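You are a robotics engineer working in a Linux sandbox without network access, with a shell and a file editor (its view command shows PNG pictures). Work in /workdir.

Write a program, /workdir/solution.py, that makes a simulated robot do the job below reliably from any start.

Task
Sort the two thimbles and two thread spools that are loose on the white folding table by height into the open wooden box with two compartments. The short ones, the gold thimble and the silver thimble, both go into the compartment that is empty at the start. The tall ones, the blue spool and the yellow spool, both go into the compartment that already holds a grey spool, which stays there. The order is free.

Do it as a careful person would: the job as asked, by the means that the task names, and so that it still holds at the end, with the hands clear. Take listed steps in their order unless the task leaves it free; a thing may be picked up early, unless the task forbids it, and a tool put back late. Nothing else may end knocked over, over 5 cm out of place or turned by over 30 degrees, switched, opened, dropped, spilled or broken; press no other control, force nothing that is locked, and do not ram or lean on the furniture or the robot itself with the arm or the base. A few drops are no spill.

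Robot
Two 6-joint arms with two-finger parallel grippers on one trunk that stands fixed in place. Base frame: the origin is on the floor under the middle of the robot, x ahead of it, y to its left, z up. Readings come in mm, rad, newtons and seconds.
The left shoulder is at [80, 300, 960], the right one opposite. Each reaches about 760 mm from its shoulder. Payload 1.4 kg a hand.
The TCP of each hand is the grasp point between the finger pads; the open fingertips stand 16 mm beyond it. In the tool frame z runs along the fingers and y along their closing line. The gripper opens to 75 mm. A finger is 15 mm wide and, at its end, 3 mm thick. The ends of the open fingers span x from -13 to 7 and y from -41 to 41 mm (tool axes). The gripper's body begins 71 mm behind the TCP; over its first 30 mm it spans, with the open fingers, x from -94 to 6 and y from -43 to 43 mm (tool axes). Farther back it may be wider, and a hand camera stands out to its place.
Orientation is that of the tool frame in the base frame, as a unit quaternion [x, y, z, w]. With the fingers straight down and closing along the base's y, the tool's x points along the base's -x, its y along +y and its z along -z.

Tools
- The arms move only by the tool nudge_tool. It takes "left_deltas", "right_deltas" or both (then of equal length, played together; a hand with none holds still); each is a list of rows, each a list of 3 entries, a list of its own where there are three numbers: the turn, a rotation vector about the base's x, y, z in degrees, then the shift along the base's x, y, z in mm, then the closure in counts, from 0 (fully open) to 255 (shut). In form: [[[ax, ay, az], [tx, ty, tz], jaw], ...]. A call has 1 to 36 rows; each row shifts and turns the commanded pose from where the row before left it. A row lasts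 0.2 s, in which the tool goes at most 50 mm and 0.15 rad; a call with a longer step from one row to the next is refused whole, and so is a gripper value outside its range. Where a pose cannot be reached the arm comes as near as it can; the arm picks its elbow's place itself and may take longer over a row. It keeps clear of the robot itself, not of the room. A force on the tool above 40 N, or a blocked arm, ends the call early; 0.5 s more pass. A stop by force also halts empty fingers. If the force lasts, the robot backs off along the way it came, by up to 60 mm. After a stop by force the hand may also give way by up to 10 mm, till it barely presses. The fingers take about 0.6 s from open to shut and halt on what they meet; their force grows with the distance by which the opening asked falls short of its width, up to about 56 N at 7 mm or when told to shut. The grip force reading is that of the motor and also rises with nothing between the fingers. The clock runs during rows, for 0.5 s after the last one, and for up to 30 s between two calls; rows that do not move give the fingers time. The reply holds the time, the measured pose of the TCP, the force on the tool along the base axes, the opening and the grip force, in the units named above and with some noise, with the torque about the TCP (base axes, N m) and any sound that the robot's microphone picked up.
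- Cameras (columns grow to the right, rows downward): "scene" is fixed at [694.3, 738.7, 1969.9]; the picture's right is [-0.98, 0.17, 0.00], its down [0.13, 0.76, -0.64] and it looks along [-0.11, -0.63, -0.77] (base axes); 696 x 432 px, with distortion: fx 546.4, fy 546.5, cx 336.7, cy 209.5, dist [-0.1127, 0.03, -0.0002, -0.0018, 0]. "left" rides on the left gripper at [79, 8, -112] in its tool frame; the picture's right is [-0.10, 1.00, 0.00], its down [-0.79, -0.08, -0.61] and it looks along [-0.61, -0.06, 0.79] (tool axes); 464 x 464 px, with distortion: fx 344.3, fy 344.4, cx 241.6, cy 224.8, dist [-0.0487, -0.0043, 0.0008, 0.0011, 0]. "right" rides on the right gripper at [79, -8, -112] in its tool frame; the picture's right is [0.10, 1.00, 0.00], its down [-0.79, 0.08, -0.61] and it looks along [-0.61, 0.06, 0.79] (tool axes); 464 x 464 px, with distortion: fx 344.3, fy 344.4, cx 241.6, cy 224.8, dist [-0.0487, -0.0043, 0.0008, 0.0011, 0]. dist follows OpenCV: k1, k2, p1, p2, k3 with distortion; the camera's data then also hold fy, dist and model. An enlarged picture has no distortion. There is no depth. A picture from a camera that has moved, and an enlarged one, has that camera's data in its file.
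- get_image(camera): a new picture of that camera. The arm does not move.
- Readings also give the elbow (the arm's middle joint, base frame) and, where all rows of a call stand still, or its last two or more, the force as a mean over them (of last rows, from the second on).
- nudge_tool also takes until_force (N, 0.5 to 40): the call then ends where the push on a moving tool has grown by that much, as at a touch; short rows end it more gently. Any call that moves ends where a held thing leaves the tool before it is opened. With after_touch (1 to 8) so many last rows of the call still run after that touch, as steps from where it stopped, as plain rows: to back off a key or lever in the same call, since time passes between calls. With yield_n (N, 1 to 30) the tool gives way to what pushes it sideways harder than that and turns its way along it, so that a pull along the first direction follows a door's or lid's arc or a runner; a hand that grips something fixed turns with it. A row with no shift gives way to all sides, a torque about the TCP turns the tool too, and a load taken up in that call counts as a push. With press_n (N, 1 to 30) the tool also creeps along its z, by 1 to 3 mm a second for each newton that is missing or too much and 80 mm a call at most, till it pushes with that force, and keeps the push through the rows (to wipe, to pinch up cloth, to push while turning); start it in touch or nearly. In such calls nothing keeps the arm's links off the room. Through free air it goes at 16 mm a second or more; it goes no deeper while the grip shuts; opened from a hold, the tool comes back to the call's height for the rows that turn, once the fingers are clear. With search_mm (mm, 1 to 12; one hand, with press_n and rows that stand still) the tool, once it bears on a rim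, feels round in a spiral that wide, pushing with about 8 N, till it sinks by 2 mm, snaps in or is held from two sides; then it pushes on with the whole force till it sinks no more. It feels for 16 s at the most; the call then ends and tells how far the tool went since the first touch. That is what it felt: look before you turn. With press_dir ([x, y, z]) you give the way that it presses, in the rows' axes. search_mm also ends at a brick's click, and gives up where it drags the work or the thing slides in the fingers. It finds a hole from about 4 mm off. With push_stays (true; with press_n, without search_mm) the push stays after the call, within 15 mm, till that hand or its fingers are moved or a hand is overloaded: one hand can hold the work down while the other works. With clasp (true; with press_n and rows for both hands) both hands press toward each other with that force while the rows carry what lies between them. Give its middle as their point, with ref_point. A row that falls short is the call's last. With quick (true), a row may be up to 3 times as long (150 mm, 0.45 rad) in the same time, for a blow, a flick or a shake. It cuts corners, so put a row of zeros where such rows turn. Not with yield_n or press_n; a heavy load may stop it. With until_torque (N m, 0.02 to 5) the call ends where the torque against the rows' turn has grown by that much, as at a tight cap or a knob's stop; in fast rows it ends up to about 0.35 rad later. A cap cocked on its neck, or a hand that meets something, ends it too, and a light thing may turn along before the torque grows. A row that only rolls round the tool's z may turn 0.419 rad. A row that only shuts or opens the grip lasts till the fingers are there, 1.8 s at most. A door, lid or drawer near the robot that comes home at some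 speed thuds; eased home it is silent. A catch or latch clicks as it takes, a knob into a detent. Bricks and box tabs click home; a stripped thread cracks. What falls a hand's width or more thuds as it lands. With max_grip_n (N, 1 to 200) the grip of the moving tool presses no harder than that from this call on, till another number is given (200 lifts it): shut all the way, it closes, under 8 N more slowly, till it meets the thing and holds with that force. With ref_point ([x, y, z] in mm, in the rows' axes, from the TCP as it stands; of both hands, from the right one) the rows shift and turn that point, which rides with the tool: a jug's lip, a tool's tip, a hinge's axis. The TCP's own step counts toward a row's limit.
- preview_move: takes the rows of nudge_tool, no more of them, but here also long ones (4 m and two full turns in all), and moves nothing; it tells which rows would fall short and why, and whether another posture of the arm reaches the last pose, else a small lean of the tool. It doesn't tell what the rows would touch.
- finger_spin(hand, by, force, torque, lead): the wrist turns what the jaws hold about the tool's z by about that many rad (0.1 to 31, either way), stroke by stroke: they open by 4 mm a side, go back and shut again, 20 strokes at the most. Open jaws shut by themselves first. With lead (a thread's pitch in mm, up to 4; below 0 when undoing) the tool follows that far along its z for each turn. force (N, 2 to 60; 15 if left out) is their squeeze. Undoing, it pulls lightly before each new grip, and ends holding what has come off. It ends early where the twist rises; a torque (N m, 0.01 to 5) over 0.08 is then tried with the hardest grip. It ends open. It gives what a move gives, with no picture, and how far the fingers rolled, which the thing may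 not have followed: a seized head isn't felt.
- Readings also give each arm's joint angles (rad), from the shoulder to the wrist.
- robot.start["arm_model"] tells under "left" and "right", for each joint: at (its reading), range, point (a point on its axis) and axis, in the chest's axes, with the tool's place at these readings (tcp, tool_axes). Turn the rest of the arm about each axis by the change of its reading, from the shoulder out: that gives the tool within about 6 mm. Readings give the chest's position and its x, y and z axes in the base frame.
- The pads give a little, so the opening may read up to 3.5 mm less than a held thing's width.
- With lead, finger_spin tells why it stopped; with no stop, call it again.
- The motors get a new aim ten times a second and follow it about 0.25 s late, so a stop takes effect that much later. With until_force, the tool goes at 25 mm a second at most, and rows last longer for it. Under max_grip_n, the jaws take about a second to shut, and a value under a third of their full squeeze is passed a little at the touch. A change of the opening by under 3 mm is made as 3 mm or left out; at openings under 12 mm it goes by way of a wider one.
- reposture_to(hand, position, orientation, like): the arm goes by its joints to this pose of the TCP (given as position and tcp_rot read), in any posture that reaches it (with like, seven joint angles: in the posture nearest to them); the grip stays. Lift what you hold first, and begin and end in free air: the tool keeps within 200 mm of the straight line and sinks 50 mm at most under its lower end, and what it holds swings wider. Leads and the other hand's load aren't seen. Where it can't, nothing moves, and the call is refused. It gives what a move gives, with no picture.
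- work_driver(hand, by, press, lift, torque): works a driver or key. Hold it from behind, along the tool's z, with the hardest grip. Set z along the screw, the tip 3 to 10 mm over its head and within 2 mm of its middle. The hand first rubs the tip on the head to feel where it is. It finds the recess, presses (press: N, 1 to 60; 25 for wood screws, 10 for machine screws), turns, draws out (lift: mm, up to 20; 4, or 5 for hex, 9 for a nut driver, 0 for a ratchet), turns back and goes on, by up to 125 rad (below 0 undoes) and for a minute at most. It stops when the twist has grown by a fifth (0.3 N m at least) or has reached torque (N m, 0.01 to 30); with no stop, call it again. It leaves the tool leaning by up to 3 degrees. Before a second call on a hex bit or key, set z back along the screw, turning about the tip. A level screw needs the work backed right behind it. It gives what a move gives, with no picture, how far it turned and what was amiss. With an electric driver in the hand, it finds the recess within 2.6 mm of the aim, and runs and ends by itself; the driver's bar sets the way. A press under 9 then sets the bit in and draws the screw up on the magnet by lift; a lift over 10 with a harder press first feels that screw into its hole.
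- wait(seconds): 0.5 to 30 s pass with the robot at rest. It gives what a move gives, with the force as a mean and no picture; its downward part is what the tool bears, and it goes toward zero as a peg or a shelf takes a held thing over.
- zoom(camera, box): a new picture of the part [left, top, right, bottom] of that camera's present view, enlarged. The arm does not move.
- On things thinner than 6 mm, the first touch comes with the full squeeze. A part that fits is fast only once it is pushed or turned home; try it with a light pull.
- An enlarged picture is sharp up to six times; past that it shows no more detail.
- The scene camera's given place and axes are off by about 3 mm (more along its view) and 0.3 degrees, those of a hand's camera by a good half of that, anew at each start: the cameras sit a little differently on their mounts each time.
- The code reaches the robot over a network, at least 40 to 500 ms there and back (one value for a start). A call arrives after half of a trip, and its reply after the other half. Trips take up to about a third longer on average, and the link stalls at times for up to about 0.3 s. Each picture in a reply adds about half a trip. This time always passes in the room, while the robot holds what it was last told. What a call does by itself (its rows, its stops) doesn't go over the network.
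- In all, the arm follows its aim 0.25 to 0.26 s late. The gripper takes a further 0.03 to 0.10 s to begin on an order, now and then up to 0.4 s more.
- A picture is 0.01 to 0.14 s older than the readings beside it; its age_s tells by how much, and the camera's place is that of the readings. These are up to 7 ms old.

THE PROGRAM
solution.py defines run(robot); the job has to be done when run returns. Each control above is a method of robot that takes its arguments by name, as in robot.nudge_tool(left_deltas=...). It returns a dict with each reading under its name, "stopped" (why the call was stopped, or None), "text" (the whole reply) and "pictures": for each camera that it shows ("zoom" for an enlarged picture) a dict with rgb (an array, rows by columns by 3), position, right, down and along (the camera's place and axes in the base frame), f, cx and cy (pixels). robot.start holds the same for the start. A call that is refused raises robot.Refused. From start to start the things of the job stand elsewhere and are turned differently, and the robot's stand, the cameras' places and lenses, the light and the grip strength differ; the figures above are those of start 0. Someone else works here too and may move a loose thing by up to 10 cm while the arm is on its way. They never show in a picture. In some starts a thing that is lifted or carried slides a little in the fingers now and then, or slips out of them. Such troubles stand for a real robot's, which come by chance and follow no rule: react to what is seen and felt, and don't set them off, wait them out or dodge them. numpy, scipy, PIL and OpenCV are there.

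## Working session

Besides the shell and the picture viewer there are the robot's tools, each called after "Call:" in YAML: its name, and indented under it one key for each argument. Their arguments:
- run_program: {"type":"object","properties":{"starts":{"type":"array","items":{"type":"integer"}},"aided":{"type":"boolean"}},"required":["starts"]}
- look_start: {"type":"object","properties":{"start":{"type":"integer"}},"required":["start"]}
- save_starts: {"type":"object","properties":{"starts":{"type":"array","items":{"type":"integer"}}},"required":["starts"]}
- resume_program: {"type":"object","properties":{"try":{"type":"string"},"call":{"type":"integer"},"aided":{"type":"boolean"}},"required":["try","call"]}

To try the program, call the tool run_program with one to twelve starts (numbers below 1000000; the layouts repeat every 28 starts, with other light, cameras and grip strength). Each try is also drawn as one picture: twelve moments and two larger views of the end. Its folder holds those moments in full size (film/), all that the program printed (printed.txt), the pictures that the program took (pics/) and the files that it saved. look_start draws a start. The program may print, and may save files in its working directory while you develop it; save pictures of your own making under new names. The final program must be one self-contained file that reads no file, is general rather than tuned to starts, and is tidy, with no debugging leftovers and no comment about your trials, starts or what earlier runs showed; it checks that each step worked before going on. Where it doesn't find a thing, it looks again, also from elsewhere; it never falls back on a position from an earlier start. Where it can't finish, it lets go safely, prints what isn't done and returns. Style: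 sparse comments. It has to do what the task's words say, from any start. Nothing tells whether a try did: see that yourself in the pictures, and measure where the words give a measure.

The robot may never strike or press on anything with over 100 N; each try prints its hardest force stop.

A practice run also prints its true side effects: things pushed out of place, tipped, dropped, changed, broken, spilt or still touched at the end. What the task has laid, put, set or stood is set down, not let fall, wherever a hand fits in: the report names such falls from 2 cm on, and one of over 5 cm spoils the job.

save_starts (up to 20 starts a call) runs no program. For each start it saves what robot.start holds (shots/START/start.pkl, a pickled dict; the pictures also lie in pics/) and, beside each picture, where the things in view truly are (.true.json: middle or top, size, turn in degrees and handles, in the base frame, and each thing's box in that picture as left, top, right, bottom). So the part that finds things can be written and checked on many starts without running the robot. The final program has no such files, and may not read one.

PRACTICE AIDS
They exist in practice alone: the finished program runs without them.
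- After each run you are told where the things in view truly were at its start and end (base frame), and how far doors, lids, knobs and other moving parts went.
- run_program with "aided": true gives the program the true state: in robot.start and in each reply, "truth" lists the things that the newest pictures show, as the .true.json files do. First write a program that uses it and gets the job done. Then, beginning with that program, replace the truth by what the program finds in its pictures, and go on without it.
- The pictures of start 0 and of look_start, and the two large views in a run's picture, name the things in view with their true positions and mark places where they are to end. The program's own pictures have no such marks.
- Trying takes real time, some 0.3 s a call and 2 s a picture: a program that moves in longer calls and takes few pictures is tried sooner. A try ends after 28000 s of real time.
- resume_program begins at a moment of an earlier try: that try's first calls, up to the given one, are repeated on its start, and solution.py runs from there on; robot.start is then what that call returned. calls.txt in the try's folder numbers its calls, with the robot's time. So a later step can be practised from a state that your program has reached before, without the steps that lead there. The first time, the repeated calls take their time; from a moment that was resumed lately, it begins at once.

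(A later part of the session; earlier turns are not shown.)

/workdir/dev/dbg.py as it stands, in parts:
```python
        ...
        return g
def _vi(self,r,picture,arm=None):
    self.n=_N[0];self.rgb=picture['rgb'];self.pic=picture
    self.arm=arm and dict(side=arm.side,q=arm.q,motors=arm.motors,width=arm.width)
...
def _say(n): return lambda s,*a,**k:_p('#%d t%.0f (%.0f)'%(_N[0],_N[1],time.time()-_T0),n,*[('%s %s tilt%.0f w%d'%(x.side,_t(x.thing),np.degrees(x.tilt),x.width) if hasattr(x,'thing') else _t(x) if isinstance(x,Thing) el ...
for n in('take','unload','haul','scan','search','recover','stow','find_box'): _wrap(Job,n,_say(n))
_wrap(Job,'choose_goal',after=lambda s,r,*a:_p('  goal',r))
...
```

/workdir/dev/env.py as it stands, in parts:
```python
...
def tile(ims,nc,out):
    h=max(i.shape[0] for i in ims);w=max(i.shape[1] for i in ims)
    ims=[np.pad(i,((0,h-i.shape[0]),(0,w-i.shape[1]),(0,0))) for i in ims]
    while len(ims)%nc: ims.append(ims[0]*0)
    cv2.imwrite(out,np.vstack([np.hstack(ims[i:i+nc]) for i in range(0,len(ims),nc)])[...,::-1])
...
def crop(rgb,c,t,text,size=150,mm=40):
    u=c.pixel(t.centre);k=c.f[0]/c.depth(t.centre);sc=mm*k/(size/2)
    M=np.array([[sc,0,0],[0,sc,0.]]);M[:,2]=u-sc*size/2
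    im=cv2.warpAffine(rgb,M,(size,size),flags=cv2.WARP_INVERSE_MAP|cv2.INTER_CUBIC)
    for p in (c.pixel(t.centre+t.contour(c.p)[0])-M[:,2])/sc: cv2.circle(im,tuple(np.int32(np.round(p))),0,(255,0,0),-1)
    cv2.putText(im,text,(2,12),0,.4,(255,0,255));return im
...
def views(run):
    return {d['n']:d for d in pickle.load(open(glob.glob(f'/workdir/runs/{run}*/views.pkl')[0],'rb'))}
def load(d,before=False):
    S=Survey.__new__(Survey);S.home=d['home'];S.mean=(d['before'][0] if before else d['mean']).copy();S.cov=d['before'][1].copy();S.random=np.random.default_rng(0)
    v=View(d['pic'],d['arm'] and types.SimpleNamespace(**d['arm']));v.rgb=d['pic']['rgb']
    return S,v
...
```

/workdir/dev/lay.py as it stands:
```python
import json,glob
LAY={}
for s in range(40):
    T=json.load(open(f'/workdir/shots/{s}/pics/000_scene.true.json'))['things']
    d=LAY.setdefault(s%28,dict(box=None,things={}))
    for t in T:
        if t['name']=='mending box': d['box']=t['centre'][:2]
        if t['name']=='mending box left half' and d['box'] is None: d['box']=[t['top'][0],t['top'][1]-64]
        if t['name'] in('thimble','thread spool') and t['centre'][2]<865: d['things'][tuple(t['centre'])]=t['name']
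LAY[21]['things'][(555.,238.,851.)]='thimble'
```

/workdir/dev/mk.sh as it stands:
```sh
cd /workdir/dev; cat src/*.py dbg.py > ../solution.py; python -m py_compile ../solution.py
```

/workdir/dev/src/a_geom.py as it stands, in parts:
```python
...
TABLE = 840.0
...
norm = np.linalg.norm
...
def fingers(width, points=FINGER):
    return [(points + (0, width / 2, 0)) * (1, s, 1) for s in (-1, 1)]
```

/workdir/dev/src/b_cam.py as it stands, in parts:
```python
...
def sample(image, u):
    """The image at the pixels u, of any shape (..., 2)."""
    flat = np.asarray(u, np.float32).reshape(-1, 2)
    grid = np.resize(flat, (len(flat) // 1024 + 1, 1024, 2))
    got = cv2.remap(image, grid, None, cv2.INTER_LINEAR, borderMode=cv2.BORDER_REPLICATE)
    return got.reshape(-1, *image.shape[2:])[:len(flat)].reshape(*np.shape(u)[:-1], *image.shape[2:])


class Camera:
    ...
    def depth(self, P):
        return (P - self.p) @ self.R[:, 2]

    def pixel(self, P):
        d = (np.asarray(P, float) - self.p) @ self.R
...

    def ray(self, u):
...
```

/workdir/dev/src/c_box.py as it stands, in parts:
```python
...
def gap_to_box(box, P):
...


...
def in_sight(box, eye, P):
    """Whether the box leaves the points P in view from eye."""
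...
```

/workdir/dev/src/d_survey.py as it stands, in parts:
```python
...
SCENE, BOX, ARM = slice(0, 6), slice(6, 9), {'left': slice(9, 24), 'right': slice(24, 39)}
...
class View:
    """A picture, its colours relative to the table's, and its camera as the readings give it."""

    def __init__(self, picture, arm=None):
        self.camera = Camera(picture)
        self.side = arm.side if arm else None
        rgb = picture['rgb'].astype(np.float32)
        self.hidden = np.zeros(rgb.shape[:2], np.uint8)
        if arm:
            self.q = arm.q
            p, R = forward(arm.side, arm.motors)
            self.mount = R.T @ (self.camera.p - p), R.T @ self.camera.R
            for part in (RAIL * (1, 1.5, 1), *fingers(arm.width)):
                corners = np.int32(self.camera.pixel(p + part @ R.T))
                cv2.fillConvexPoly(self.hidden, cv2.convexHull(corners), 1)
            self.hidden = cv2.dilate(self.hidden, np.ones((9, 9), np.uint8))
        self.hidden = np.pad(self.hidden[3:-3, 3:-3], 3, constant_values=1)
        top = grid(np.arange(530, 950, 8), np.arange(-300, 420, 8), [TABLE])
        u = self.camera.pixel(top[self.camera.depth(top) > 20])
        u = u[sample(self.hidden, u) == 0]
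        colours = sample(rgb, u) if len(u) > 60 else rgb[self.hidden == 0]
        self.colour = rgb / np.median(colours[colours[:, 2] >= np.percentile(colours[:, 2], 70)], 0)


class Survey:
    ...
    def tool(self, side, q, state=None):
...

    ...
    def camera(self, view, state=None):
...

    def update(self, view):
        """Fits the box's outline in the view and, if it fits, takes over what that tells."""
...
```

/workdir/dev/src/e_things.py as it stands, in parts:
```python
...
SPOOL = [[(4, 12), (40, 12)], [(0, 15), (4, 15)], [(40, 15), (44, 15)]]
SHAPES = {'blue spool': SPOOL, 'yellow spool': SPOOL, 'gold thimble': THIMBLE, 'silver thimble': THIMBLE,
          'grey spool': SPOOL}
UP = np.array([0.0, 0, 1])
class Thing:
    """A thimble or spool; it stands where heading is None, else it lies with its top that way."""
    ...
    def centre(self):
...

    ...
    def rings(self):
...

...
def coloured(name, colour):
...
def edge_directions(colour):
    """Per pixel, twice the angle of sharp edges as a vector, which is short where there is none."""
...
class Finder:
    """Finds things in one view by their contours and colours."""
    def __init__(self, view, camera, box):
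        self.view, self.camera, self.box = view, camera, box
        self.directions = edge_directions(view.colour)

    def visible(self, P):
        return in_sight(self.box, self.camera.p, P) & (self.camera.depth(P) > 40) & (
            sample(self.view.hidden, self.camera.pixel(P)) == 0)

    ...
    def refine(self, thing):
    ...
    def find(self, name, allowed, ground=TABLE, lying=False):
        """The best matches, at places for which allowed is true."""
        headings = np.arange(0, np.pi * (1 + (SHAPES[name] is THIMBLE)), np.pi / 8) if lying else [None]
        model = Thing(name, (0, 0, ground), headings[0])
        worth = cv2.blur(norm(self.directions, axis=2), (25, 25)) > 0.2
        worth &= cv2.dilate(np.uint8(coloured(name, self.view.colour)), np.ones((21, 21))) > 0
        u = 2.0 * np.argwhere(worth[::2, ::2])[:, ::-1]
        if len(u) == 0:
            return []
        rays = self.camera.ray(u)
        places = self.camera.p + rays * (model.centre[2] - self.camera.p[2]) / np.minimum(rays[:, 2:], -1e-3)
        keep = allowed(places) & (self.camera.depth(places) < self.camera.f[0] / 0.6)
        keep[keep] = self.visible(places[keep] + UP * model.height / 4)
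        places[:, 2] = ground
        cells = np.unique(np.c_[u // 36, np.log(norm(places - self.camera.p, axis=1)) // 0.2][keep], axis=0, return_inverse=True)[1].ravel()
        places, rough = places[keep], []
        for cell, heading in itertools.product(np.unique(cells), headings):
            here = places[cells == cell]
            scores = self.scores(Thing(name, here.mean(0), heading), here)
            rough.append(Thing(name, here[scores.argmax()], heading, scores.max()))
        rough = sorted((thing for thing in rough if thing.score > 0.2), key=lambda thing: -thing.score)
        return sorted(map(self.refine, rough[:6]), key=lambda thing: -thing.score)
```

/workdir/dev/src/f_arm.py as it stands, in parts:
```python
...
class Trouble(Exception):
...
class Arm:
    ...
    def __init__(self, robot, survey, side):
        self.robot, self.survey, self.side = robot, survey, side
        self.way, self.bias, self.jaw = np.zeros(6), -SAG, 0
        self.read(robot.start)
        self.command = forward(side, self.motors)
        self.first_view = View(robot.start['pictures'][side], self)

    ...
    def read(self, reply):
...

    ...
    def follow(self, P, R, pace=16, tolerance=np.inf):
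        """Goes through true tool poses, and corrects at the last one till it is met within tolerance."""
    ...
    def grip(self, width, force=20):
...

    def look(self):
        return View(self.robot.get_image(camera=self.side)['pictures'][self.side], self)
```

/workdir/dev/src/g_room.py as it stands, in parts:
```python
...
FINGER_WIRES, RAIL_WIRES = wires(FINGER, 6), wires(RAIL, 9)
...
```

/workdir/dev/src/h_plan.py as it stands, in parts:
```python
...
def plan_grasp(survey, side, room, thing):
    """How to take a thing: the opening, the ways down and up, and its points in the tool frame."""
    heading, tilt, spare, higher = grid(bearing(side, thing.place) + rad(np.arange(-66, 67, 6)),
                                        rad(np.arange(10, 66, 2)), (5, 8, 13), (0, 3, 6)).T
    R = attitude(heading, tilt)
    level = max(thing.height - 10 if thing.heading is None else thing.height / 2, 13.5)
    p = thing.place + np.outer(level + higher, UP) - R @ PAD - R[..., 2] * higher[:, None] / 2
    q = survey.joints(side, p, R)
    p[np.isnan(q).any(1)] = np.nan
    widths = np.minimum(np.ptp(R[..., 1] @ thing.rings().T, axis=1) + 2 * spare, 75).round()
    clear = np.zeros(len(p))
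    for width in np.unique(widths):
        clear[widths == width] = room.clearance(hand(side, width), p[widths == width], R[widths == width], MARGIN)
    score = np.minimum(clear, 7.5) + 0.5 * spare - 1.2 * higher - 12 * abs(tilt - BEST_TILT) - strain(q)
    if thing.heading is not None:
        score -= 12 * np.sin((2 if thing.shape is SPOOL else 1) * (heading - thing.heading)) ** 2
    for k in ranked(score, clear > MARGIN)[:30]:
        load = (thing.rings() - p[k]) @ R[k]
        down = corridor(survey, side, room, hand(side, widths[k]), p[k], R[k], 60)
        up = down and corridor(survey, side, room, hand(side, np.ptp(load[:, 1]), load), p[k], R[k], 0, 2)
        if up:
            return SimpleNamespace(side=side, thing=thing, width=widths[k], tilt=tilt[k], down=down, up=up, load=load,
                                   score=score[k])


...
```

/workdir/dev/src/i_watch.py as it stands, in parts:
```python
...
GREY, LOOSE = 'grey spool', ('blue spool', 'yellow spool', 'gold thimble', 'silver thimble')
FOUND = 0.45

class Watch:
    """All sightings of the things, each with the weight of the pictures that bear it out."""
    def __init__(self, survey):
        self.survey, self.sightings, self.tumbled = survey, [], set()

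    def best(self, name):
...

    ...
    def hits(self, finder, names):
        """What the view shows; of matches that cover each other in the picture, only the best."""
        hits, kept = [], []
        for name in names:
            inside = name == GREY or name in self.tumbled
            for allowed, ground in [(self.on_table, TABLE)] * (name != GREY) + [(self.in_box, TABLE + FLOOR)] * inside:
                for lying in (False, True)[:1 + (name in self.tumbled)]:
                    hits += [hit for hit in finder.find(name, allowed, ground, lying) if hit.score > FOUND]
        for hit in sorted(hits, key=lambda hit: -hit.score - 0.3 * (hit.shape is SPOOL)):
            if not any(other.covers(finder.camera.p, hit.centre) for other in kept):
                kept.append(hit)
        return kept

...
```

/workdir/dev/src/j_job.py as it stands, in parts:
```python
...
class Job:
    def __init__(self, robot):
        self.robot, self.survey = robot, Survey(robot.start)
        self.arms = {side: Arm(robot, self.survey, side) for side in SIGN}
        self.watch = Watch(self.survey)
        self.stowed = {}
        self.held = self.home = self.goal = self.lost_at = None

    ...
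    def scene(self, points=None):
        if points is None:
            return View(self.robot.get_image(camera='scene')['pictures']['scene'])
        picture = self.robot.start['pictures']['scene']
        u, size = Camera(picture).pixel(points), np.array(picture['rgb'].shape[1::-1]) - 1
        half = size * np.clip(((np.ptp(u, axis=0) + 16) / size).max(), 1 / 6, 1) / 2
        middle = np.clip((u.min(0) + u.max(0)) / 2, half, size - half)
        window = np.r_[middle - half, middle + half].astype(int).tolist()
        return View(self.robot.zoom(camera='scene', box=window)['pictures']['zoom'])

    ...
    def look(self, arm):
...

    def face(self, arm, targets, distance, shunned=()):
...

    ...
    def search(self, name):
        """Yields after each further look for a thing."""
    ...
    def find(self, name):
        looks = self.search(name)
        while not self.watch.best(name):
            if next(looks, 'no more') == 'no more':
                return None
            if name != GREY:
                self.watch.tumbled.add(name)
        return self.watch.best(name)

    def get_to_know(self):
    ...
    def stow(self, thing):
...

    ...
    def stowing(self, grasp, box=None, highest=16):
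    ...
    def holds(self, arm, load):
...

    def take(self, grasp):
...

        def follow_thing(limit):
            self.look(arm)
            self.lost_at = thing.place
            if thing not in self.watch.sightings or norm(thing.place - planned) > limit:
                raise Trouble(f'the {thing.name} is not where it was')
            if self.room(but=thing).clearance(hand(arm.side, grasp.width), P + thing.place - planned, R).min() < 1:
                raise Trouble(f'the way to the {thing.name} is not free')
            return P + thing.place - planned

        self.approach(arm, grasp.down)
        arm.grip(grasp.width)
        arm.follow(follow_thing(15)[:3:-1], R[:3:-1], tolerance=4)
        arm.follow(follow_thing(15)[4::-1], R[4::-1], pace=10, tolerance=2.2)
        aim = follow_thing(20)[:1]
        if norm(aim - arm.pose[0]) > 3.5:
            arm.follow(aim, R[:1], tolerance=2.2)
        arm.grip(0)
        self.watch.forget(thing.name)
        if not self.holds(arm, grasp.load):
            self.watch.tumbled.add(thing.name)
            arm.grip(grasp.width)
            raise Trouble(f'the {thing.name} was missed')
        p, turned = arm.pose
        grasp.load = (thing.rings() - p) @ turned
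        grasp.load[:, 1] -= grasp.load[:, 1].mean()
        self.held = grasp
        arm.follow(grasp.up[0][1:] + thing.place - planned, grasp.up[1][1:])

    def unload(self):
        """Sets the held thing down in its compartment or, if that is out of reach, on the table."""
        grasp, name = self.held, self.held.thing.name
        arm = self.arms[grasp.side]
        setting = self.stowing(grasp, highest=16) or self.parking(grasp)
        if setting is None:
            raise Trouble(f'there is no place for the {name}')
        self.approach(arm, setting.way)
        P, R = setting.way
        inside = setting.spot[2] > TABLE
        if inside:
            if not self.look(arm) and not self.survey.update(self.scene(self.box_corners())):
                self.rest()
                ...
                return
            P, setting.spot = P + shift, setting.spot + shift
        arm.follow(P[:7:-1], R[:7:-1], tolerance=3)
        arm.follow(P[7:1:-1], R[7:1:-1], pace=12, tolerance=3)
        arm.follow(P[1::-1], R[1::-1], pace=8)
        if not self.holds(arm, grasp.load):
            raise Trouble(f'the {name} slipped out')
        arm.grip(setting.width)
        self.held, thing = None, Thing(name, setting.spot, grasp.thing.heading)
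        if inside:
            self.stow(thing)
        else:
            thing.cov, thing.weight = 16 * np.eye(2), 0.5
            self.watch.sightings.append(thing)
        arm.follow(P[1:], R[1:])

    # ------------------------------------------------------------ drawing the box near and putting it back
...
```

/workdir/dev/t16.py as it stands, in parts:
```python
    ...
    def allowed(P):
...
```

View /workdir/dev/m0.png

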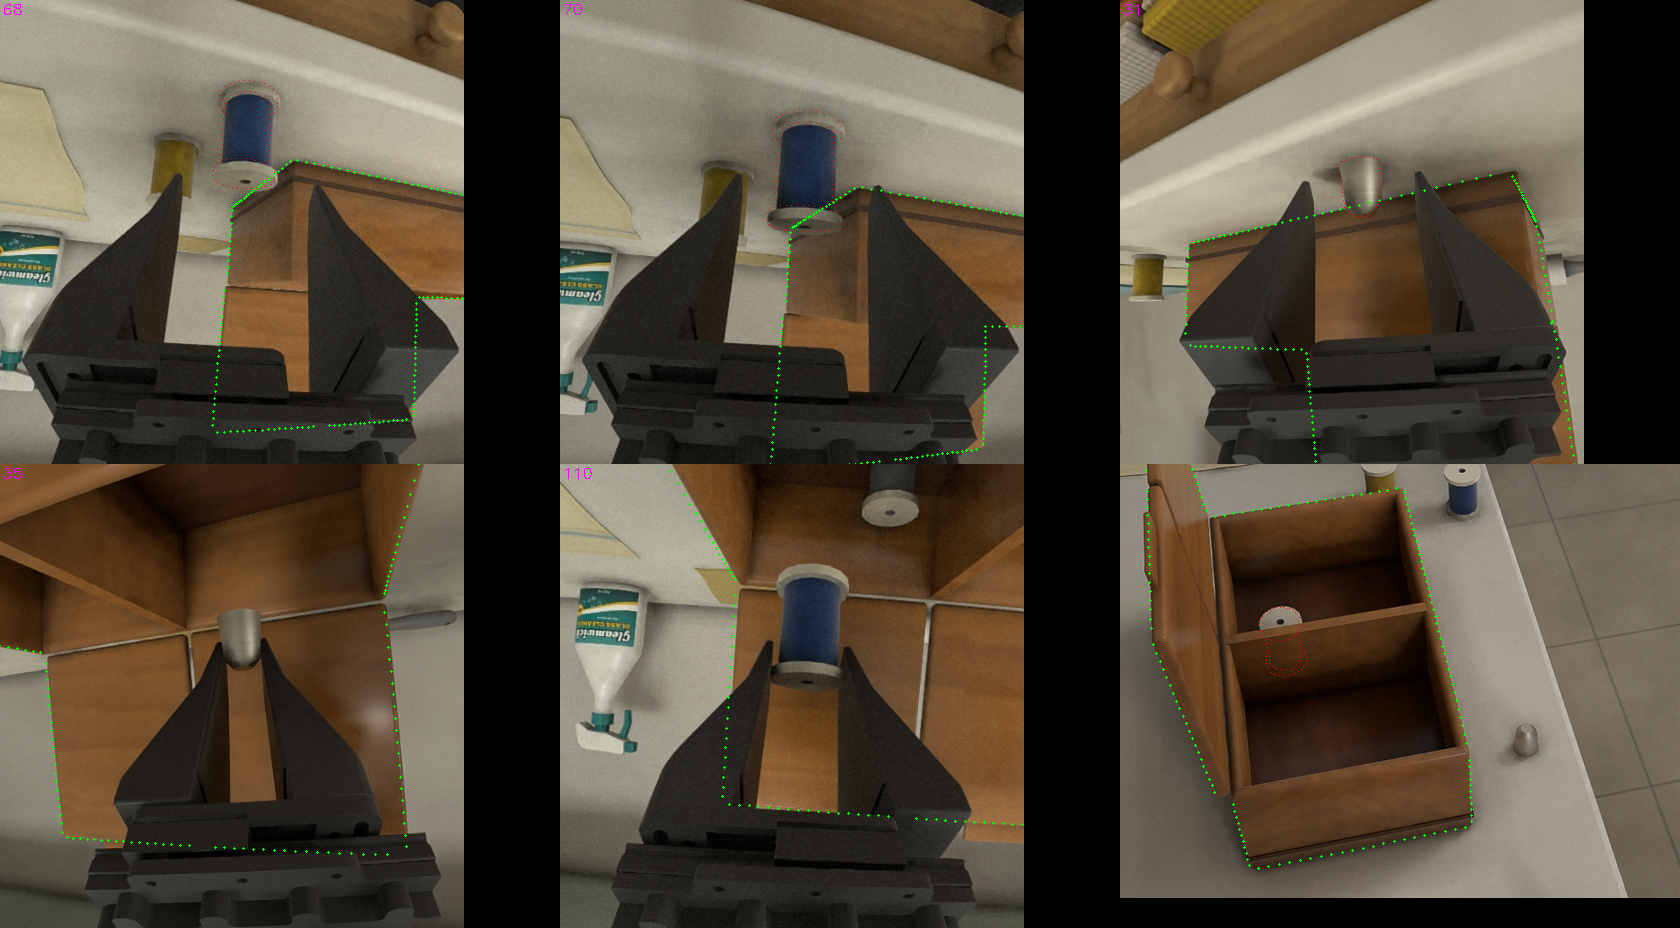

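```bash
cd /workdir/dev; cat > t22.py <<'E'
exec(open('env.py').read())
V=views('011_start19');ims=[]
for n,t in((29,Thing('silver thimble',(515.3,73,TABLE))),(31,Thing('silver thimble',(515.3,73,TABLE))),(49,Thing('gold thimble',(533.3,211,TABLE))),(51,Thing('gold thimble',(533.3,211,TABLE)))):
    S,v=load(V[n]);F=Finder(v,S.camera(v),S.box);r=F.refine(t);print(n,r.place,r.score)
    ims.append(crop(v.rgb,S.camera(v),r,str(n),size=330,mm=22))
f=cv2.imread(glob.glob('../runs/011_start19/film/05*')[0])[...,::-1];print(f.shape)
h,w=f.shape[:2];f=cv2.resize(f[int(h*.35):int(h*.85),int(w*.25):int(w*.65)],(660,520),interpolation=cv2.INTER_CUBIC)
tile(ims,2,'m0.png');a=cv2.imread('m0.png');cv2.imwrite('m0.png',np.hstack([a,np.pad(f[...,::-1],((0,140),(0,0),(0,0)))]))
E
python t22.py
```

```text
29 [514.51  74.82 840.4 ] 0.6831369557522313
31 [519.74  70.29 837.33] 0.5163259069882403
49 [532.84 210.82 841.06] 0.9579321772179586
51 [532.38 210.98 840.79] 0.921343342108528
(400, 640, 3)
```

View /workdir/dev/m0.png

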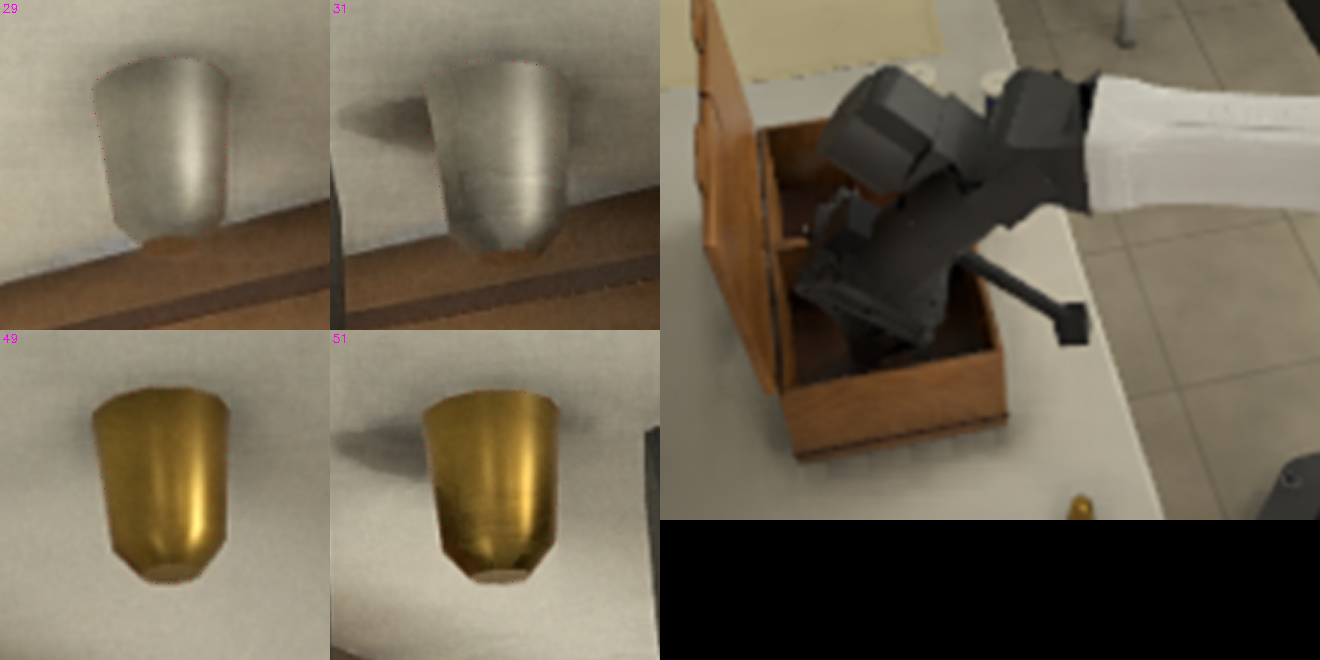

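```bash
cd /workdir/dev; cat > t22.py <<'E'
exec(open('env.py').read())
V=views('011_start19');ims=[]
for n0,n,t in((31,35,Thing('silver thimble',(515.3,74,TABLE))),(51,55,Thing('gold thimble',(533,211,TABLE))),(106,110,Thing('blue spool',(509,-185,TABLE))),(124,128,Thing('yellow spool',(575,-212,TABLE)))):
    S,v0=load(V[n0]);_,v=load(V[n]);c=S.camera(v0);p,R=S.tool(v0.side,v0.q)
    print(n,v0.q.round(2),V[n]['arm']['width'],p,(t.place-p)@R)
    for w,vv in((V[n0]['arm']['width'],v0),(V[n]['arm']['width'],v)):
        im=vv.rgb.copy()
        for u in c.pixel(p+np.concatenate(fingers(w,FINGER_WIRES))@R.T): cv2.circle(im,tuple(np.int32(np.round(u))),0,(0,255,0),-1)
        ims.append(crop(im,c,t,str(n),size=330,mm=45))
tile(ims,4,'m0.png')
E
python t22.py
```

```text
35 [-0.46  0.52  1.76  0.12  0.01 -0.04] 15.4 [509.7   76.08 860.1 ] [ 8.37  0.63 19.22]
55 [-0.18  0.43  1.91  0.07  0.02 -0.04] 16.6 [525.79 211.5  859.35] [ 6.85  0.96 19.47]
110 [ 0.27  0.37  1.9   0.17  0.03 -0.02] 29.5 [ 506.06 -185.51  882.41] [25.18 -0.09 34.26]
128 [ 0.18  0.56  1.61  0.28  0.03 -0.02] 30.0 [ 567.12 -212.49  880.91] [20.16 -0.78 36.45]
```

View /workdir/dev/m0.png

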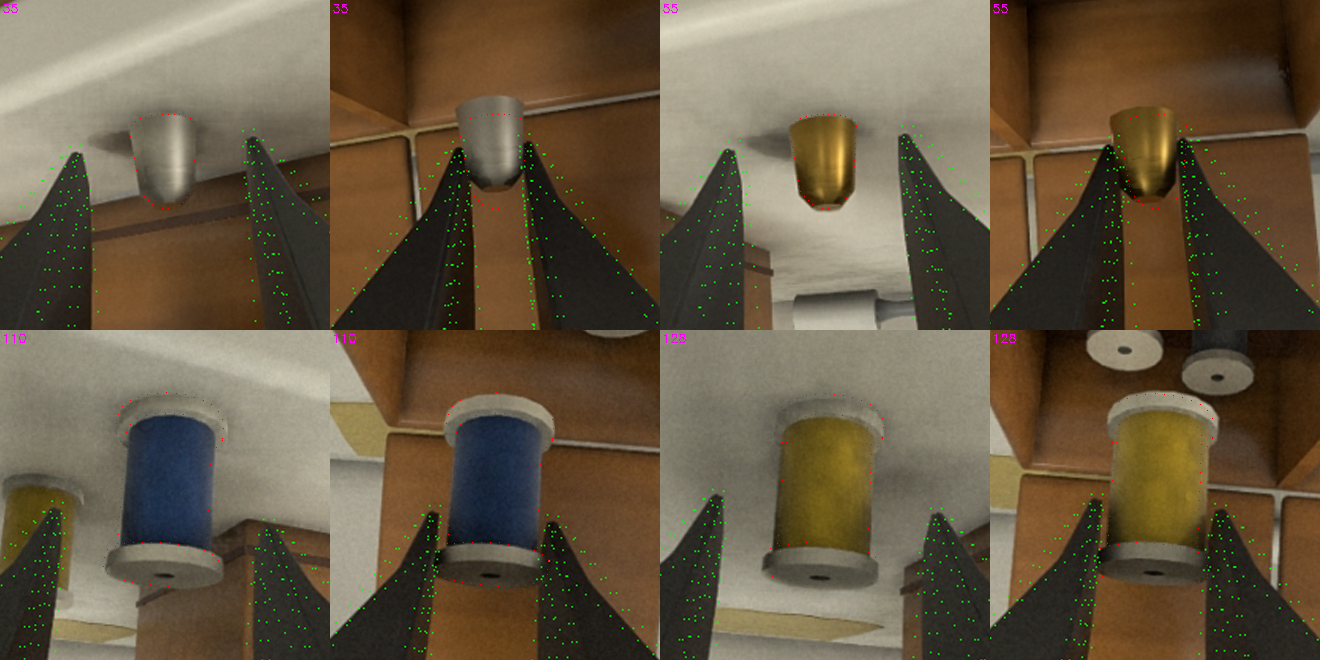

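```bash
cd /workdir; cat > solution.py <<'E'
def run(robot):
    Z=[0,0,0]
    def n(rows,**k): return robot.nudge_tool(left_deltas=rows,**k)
    for F in (8,20,45):
        r=n([[Z,Z,255]]*2,max_grip_n=F);out=[(r['left_grip_width'],r['left_position'][2])]
        r=n([[Z,[0,0,10],255]]*5);out.append((r['left_grip_width'],r['left_grip_force']))
        robot.zoom(camera='left',box=[170,110,320,260])
        for k in range(3):
            r=n([[Z,[0,s*15,0],255] for s in (1,1,1,-1,-1,-1)]*3);out.append((r['left_grip_width'],r['stopped']))
        robot.zoom(camera='left',box=[170,110,320,260])
        r=n([[Z,[0,0,-10],255]]*5);r=n([[Z,Z,105]]*3);out.append(r['left_position'][2])
        print(F,out)
E
```

```text
(no output)
```

Call:
resume_program:
  try: "011_start19"
  call: 30

```text
start 19: the program ran to its end; ended at 147 s after 27 calls; force stops 0; side effects: none; picture: runs/012_start19/film.png
truly, at the start (base frame, mm): thimble middle [534.0, 212.0, 851.0], turned -68.0 degrees; mending box left half top [642.0, 64.0, 846.0], turned 90.0 degrees; thread spool middle [510.0, -184.0, 862.0], turned 41.0 degrees; thimble middle [516.0, 74.0, 851.0], turned -108.0 degrees; thread spool middle [577.0, -212.0, 862.0], turned -151.0 degrees; bandanna middle [635.0, 392.0, 841.0], its own corners [[743.0, 297.0, 841.0], [732.0, 494.0, 841.0], [534.0, 483.0, 841.0], [545.0, 286.0, 841.0]], 100% lying open; pillow slip middle [717.0, -420.0, 841.0], its own corners [[901.0, -559.0, 841.0], [903.0, -296.0, 841.0], [541.0, -287.0, 841.0], [538.0, -550.0, 843.0]], 100% lying open; folding table clothespin drawer middle [685.0, 450.0, 734.0], slid to 0.0 (shut 0.0, open 320.0); thread spool middle [675.0, -41.0, 868.0], turned -93.0 degrees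; mending box middle [642.0, 0.0, 882.0], turned -90.0 degrees; folding table odd sock drawer middle [685.0, -550.0, 734.0], slid to 0.0 (shut 0.0, open 320.0); folding table mending drawer middle [685.0, -50.0, 734.0], slid to 0.0 (shut 0.0, open 320.0); mending box left lid middle [727.0, 66.0, 1002.0], turned to 94.0 degrees (shut 0.0, open 94.0); mending box right lid middle [727.0, -66.0, 1002.0], turned to 94.0 degrees (shut 0.0, open 94.0)
truly, at the end (base frame, mm): thimble middle [534.0, 212.0, 851.0], turned -68.0 degrees; mending box left half top [642.0, 64.0, 846.0], turned 90.0 degrees; thread spool middle [510.0, -184.0, 862.0], turned 41.0 degrees; thimble middle [517.0, 77.0, 851.0], turned -118.0 degrees; thread spool middle [577.0, -212.0, 862.0], turned -151.0 degrees; mending box middle [642.0, 0.0, 882.0], turned -90.0 degrees; thread spool middle [675.0, -41.0, 868.0], turned -93.0 degrees; folding table mending drawer middle [685.0, -50.0, 734.0], slid to 0.0 (shut 0.0, open 320.0); mending box left lid middle [727.0, 66.0, 1002.0], turned to 94.0 degrees (shut 0.0, open 94.0); mending box right lid middle [727.0, -66.0, 1002.0], turned to 94.0 degrees (shut 0.0, open 94.0); bandanna middle [635.0, 392.0, 841.0], its own corners [[743.0, 297.0, 841.0], [732.0, 494.0, 841.0], [534.0, 483.0, 841.0], [545.0, 286.0, 841.0]], 100% lying open; folding table clothespin drawer middle [685.0, 450.0, 734.0], slid to 0.0 (shut 0.0, open 320.0)
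truly, parts that move: folding table clothespin drawer slides from 0 (shut) to 320 (open) mm: 0 at the start, 0 to 0 on the way, 0 at the end; folding table odd sock drawer slides from 0 (shut) to 320 (open) mm: 0 at the start, 0 to 0 on the way, 0 at the end; folding table mending drawer slides from 0 (shut) to 320 (open) mm: 0 at the start, 0 to 0 on the way, 0 at the end; mending box left lid turns from 0 (shut) to 94 (open) degrees: 94 at the start, 94 to 94 on the way, 94 at the end; mending box right lid turns from 0 (shut) to 94 (open) degrees: 94 at the start, 94 to 94 on the way, 94 at the end
8 [(16.6, 868.4), (16.6, 13.0), (15.8, None), (15.8, None), (15.8, None), 872.1]
20 [(15.4, 870.9), (15.4, 16.1), (15.4, None), (14.4, None), (14.4, None), 873.4]
45 [(14.2, 872.2), (14.2, 44.5), (14.2, None), (14.2, None), (14.2, None), 871.7]
```

```bash
cd /workdir/dev; python - <<'E'
import cv2,glob,numpy as np
f=sorted(glob.glob('../runs/012_start19/pics/*zoom.png'));print(f)
cv2.imwrite('m0.png',np.hstack([cv2.resize(cv2.imread(x),(230,230)) for x in f]))
E
```

```text
['../runs/012_start19/pics/045_zoom.png', '../runs/012_start19/pics/051_zoom.png', '../runs/012_start19/pics/058_zoom.png', '../runs/012_start19/pics/063_zoom.png', '../runs/012_start19/pics/069_zoom.png', '../runs/012_start19/pics/075_zoom.png']
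```

View /workdir/dev/m0.png

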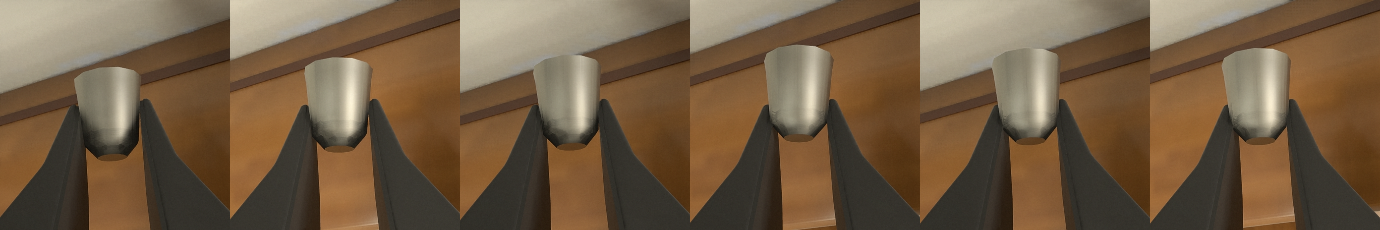

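```bash
cd /workdir/dev; cat > ed.py <<'E'
def sub(f,*pairs):
    p='/workdir/dev/src/'+f if not f.startswith('dbg') else '/workdir/dev/'+f;s=open(p).read()
    for a,b in zip(pairs[::2],pairs[1::2]):
        assert s.count(a)==1,(s.count(a),a)
        s=s.replace(a,b)
    open(p,'w').write(s)
E
python - <<'E'
from ed import sub
sub('e_things.py',
"""          'grey spool': SPOOL}""","""          'grey spool': SPOOL[2:]}""",
"""        worth = cv2.blur(norm(self.directions, axis=2), (25, 25)) > 0.2
        worth &= cv2.dilate(np.uint8(coloured(name, self.view.colour)), np.ones((21, 21))) > 0
        u = 2.0 * np.argwhere(worth[::2, ::2])[:, ::-1]
        if len(u) == 0:
            return []
        rays = self.camera.ray(u)
        places = self.camera.p + rays * (model.centre[2] - self.camera.p[2]) / np.minimum(rays[:, 2:], -1e-3)
        keep = allowed(places) & (self.camera.depth(places) < self.camera.f[0] / 0.6)
        keep[keep] = self.visible(places[keep] + UP * model.height / 4)
        places[:, 2] = ground
""","""        level = model.height / 2 if lying else np.mean(model.shape[0], 0)[0]
        places = self.camera.p + self.rays * (ground + level - self.camera.p[2]) / np.minimum(self.rays[:, 2:], -1e-3)
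        size = model.radius * self.camera.f[0] / self.camera.depth(places)
        worth = cv2.dilate(np.uint8(coloured(name, self.view.colour)), np.ones((15, 15)))
        keep = allowed(places) & (size > 0.6 * model.radius) & (sample(worth, self.u) > 0)
        keep &= np.where(size < 16, self.busy[0] > 0.2, self.busy[1] > 0.1)
        places[:, 2] = ground
        keep[keep] = self.visible(places[keep] + UP * 0.9 * model.height)
""",
"np.c_[u // 36,","np.c_[self.u // 36,",
"""        self.directions = edge_directions(view.colour)
""","""        self.directions = edge_directions(view.colour)
        self.u = 2.0 * np.argwhere(view.hidden[::2, ::2] == 0)[:, ::-1]
        self.rays = camera.ray(self.u)
        self.busy = [sample(cv2.blur(norm(self.directions, axis=2), (n, n)), self.u) for n in (25, 81)]
""")
sub('d_survey.py',
"def __init__(self, picture, arm=None):","def __init__(self, picture, box, arm=None):",
"""        u = self.camera.pixel(top[self.camera.depth(top) > 20])
        u = u[sample(self.hidden, u) == 0]
        colours = sample(rgb, u) if len(u) > 60 else rgb[self.hidden == 0]
        self.colour = rgb / np.median(colours[colours[:, 2] >= np.percentile(colours[:, 2], 70)], 0)
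""","""        u = self.camera.pixel(top[(self.camera.depth(top) > 20) & (gap_to_box(box, top) > 10) & in_sight(box, self.camera.p, top)])
        u = u[sample(self.hidden, u) == 0]
        colours, rank = (sample(rgb, u), 70) if len(u) > 100 else (rgb[self.hidden == 0], 88)
        self.colour = rgb / (1 + np.median(colours[colours[:, 2] >= np.percentile(colours[:, 2], rank)], 0))
""")
sub('f_arm.py',"View(robot.start['pictures'][side], self)","View(robot.start['pictures'][side], survey.box, self)",
"['pictures'][self.side], self)","['pictures'][self.side], self.survey.box, self)")
sub('h_plan.py',"thing.height / 2, 13.5)","thing.height / 2, 12.5)")
sub('i_watch.py',"FOUND = 0.45","FOUND, FOLLOWED = 0.45, 0.36",
"self.survey, self.sightings, self.tumbled = survey, [], set()","self.survey, self.sightings, self.boxed, self.tumbled = survey, [], {GREY}, set()",
"""        hits, kept = [], []
        for name in names:
            inside = name == GREY or name in self.tumbled
""","""        followed = (finder.refine(thing) for thing in self.sightings if thing.name in names)
        hits, kept = [hit for hit in followed if hit.score > FOLLOWED], []
        for name in names:
            inside = name in self.boxed | self.tumbled
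""")
sub('j_job.py',
"['pictures']['scene'])\n        picture","['pictures']['scene'], self.box)\n        picture",
"['pictures']['zoom'])","['pictures']['zoom'], self.box)",
"""        self.stowed = {}
""","""        self.stowed, self.searches = {}, dict.fromkeys(SHAPES, 0)
""",
"""        looks = self.search(name)
        while not self.watch.best(name):
            if next(looks, 'no more') == 'no more':
                return None
            if name != GREY:
                self.watch.tumbled.add(name)
        return self.watch.best(name)
""","""        if not self.watch.best(name) and self.searches[name] < 2:
            for _ in self.search(name):
                if self.watch.best(name):
                    break
                self.watch.tumbled |= {name} - {GREY}
            else:
                self.searches[name] += 1
        return self.watch.best(name)
""",
"""        self.held, thing = None, Thing(name, setting.spot, grasp.thing.heading)
        if inside:
            self.stow(thing)
        else:
            thing.cov, thing.weight = 16 * np.eye(2), 0.5
            self.watch.sightings.append(thing)
        arm.follow(P[1:], R[1:])
""","""        self.held, self.lost_at, thing = None, setting.spot, Thing(name, setting.spot)
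        if grasp.thing.heading is not None:
            thing.heading = grasp.thing.heading + Rotation.from_matrix(R[0] @ grasp.down[1][0].T).as_euler('xyz')[2]
        thing.cov, thing.weight = 25 * np.eye(2), 0.1
        self.watch.sightings.append(thing)
        arm.follow(P[1:], R[1:])
        if inside:
            self.watch.boxed.add(name)
            arm.grip(60)
            self.face(arm, thing.rings()[::3], 220)
            self.look(arm)
""",
"""        setting = self.stowing(grasp, highest=16) or""","""        if not self.holds(arm, grasp.load):
            raise Trouble(f'the {name} slipped out')
        setting = self.stowing(grasp) or""",
"""        def follow_thing(limit):
            self.look(arm)
            self.lost_at = thing.place
            if thing not in self.watch.sightings or norm(thing.place - planned) > limit:
""","""        def follow_thing():
            self.look(arm)
            self.lost_at = thing.place
            if thing not in self.watch.sightings or norm(thing.place - planned) > 15:
""","follow_thing(15)[:3:-1]","follow_thing()[:3:-1]","follow_thing(15)[4::-1]","follow_thing()[4::-1]","follow_thing(20)","follow_thing()")
sub('dbg.py',"def _vi(self,r,picture,arm=None):","def _vi(self,r,picture,box,arm=None):",
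"for n in('take','unload','haul','scan','search',","for n in('take','unload','haul','scan',")
s=open('env.py').read().replace("v=View(d['pic'],d['arm']","v=View(d['pic'],d['before'][0][BOX],d['arm']");open('env.py','w').write(s)
E
cat > t23.py <<'E'
exec(open('env.py').read())
V=views('011_start19')
for n in (6,18,23,29,31,35,55,68,70,78,83,92,110,128):
    S,v=load(V[n],True);ok=S.update(v);W=Watch(S);t0=time.time()
    H=W.hits(Finder(v,S.camera(v),S.box),[*LOOSE,GREY])
    print(n,ok,getattr(S,'last',[0]*3)[:2],['%s%s %.2f'%(t.name[:4],t.place.round(),t.score) for t in H],'%.1f'%(time.time()-t0))
E
python t23.py
```

```text
6 True (np.int64(115), 144) ['gold[535. 211. 839.] 0.92', 'yell[ 575. -210.  842.] 0.59', 'blue[ 510. -185.  840.] 0.58', 'silv[516.  73. 840.] 0.77', 'grey[677. -45. 846.] 0.58'] 0.4
18 True (np.int64(123), 146) ['blue[ 508. -185.  840.] 0.71', 'silv[514.  72. 840.] 0.82', 'grey[673. -43. 846.] 0.68'] 0.5
23 True (np.int64(94), 106) ['gold[532. 212. 839.] 0.92', 'grey[674. -42. 847.] 0.92'] 0.2
29 True (np.int64(49), 68) ['yell[ 575. -210.  841.] 0.73', 'silv[514.  75. 841.] 0.69'] 0.5
31 True (np.int64(45), 60) ['yell[ 574. -208.  841.] 0.73', 'silv[520.  70. 837.] 0.52', 'silv[ 591. -293.  841.] 0.51'] 0.5
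35 True (np.int64(47), 48) [] 0.1
55 True (np.int64(44), 48) ['grey[676. -44. 847.] 0.56'] 0.1
68 True (np.int64(55), 66) ['blue[ 508. -184.  841.] 0.66'] 0.5
70 True (np.int64(30), 49) ['blue[ 508. -184.  841.] 0.68'] 0.6
78 True (np.int64(53), 67) ['blue[ 508. -184.  841.] 0.67'] 0.5
83 True (np.int64(31), 50) ['blue[ 508. -184.  841.] 0.68'] 0.5
92 True (np.int64(54), 66) ['blue[ 509. -185.  841.] 0.62'] 0.5
110 False [0, 0] ['grey[671. -40. 849.] 0.91'] 0.1
128 False [0, 0] ['grey[657. -81. 849.] 0.93', 'grey[672. -40. 849.] 0.92'] 0.2
```

```bash
cd /workdir/dev; sh mk.sh
```

```text
(no output)
```

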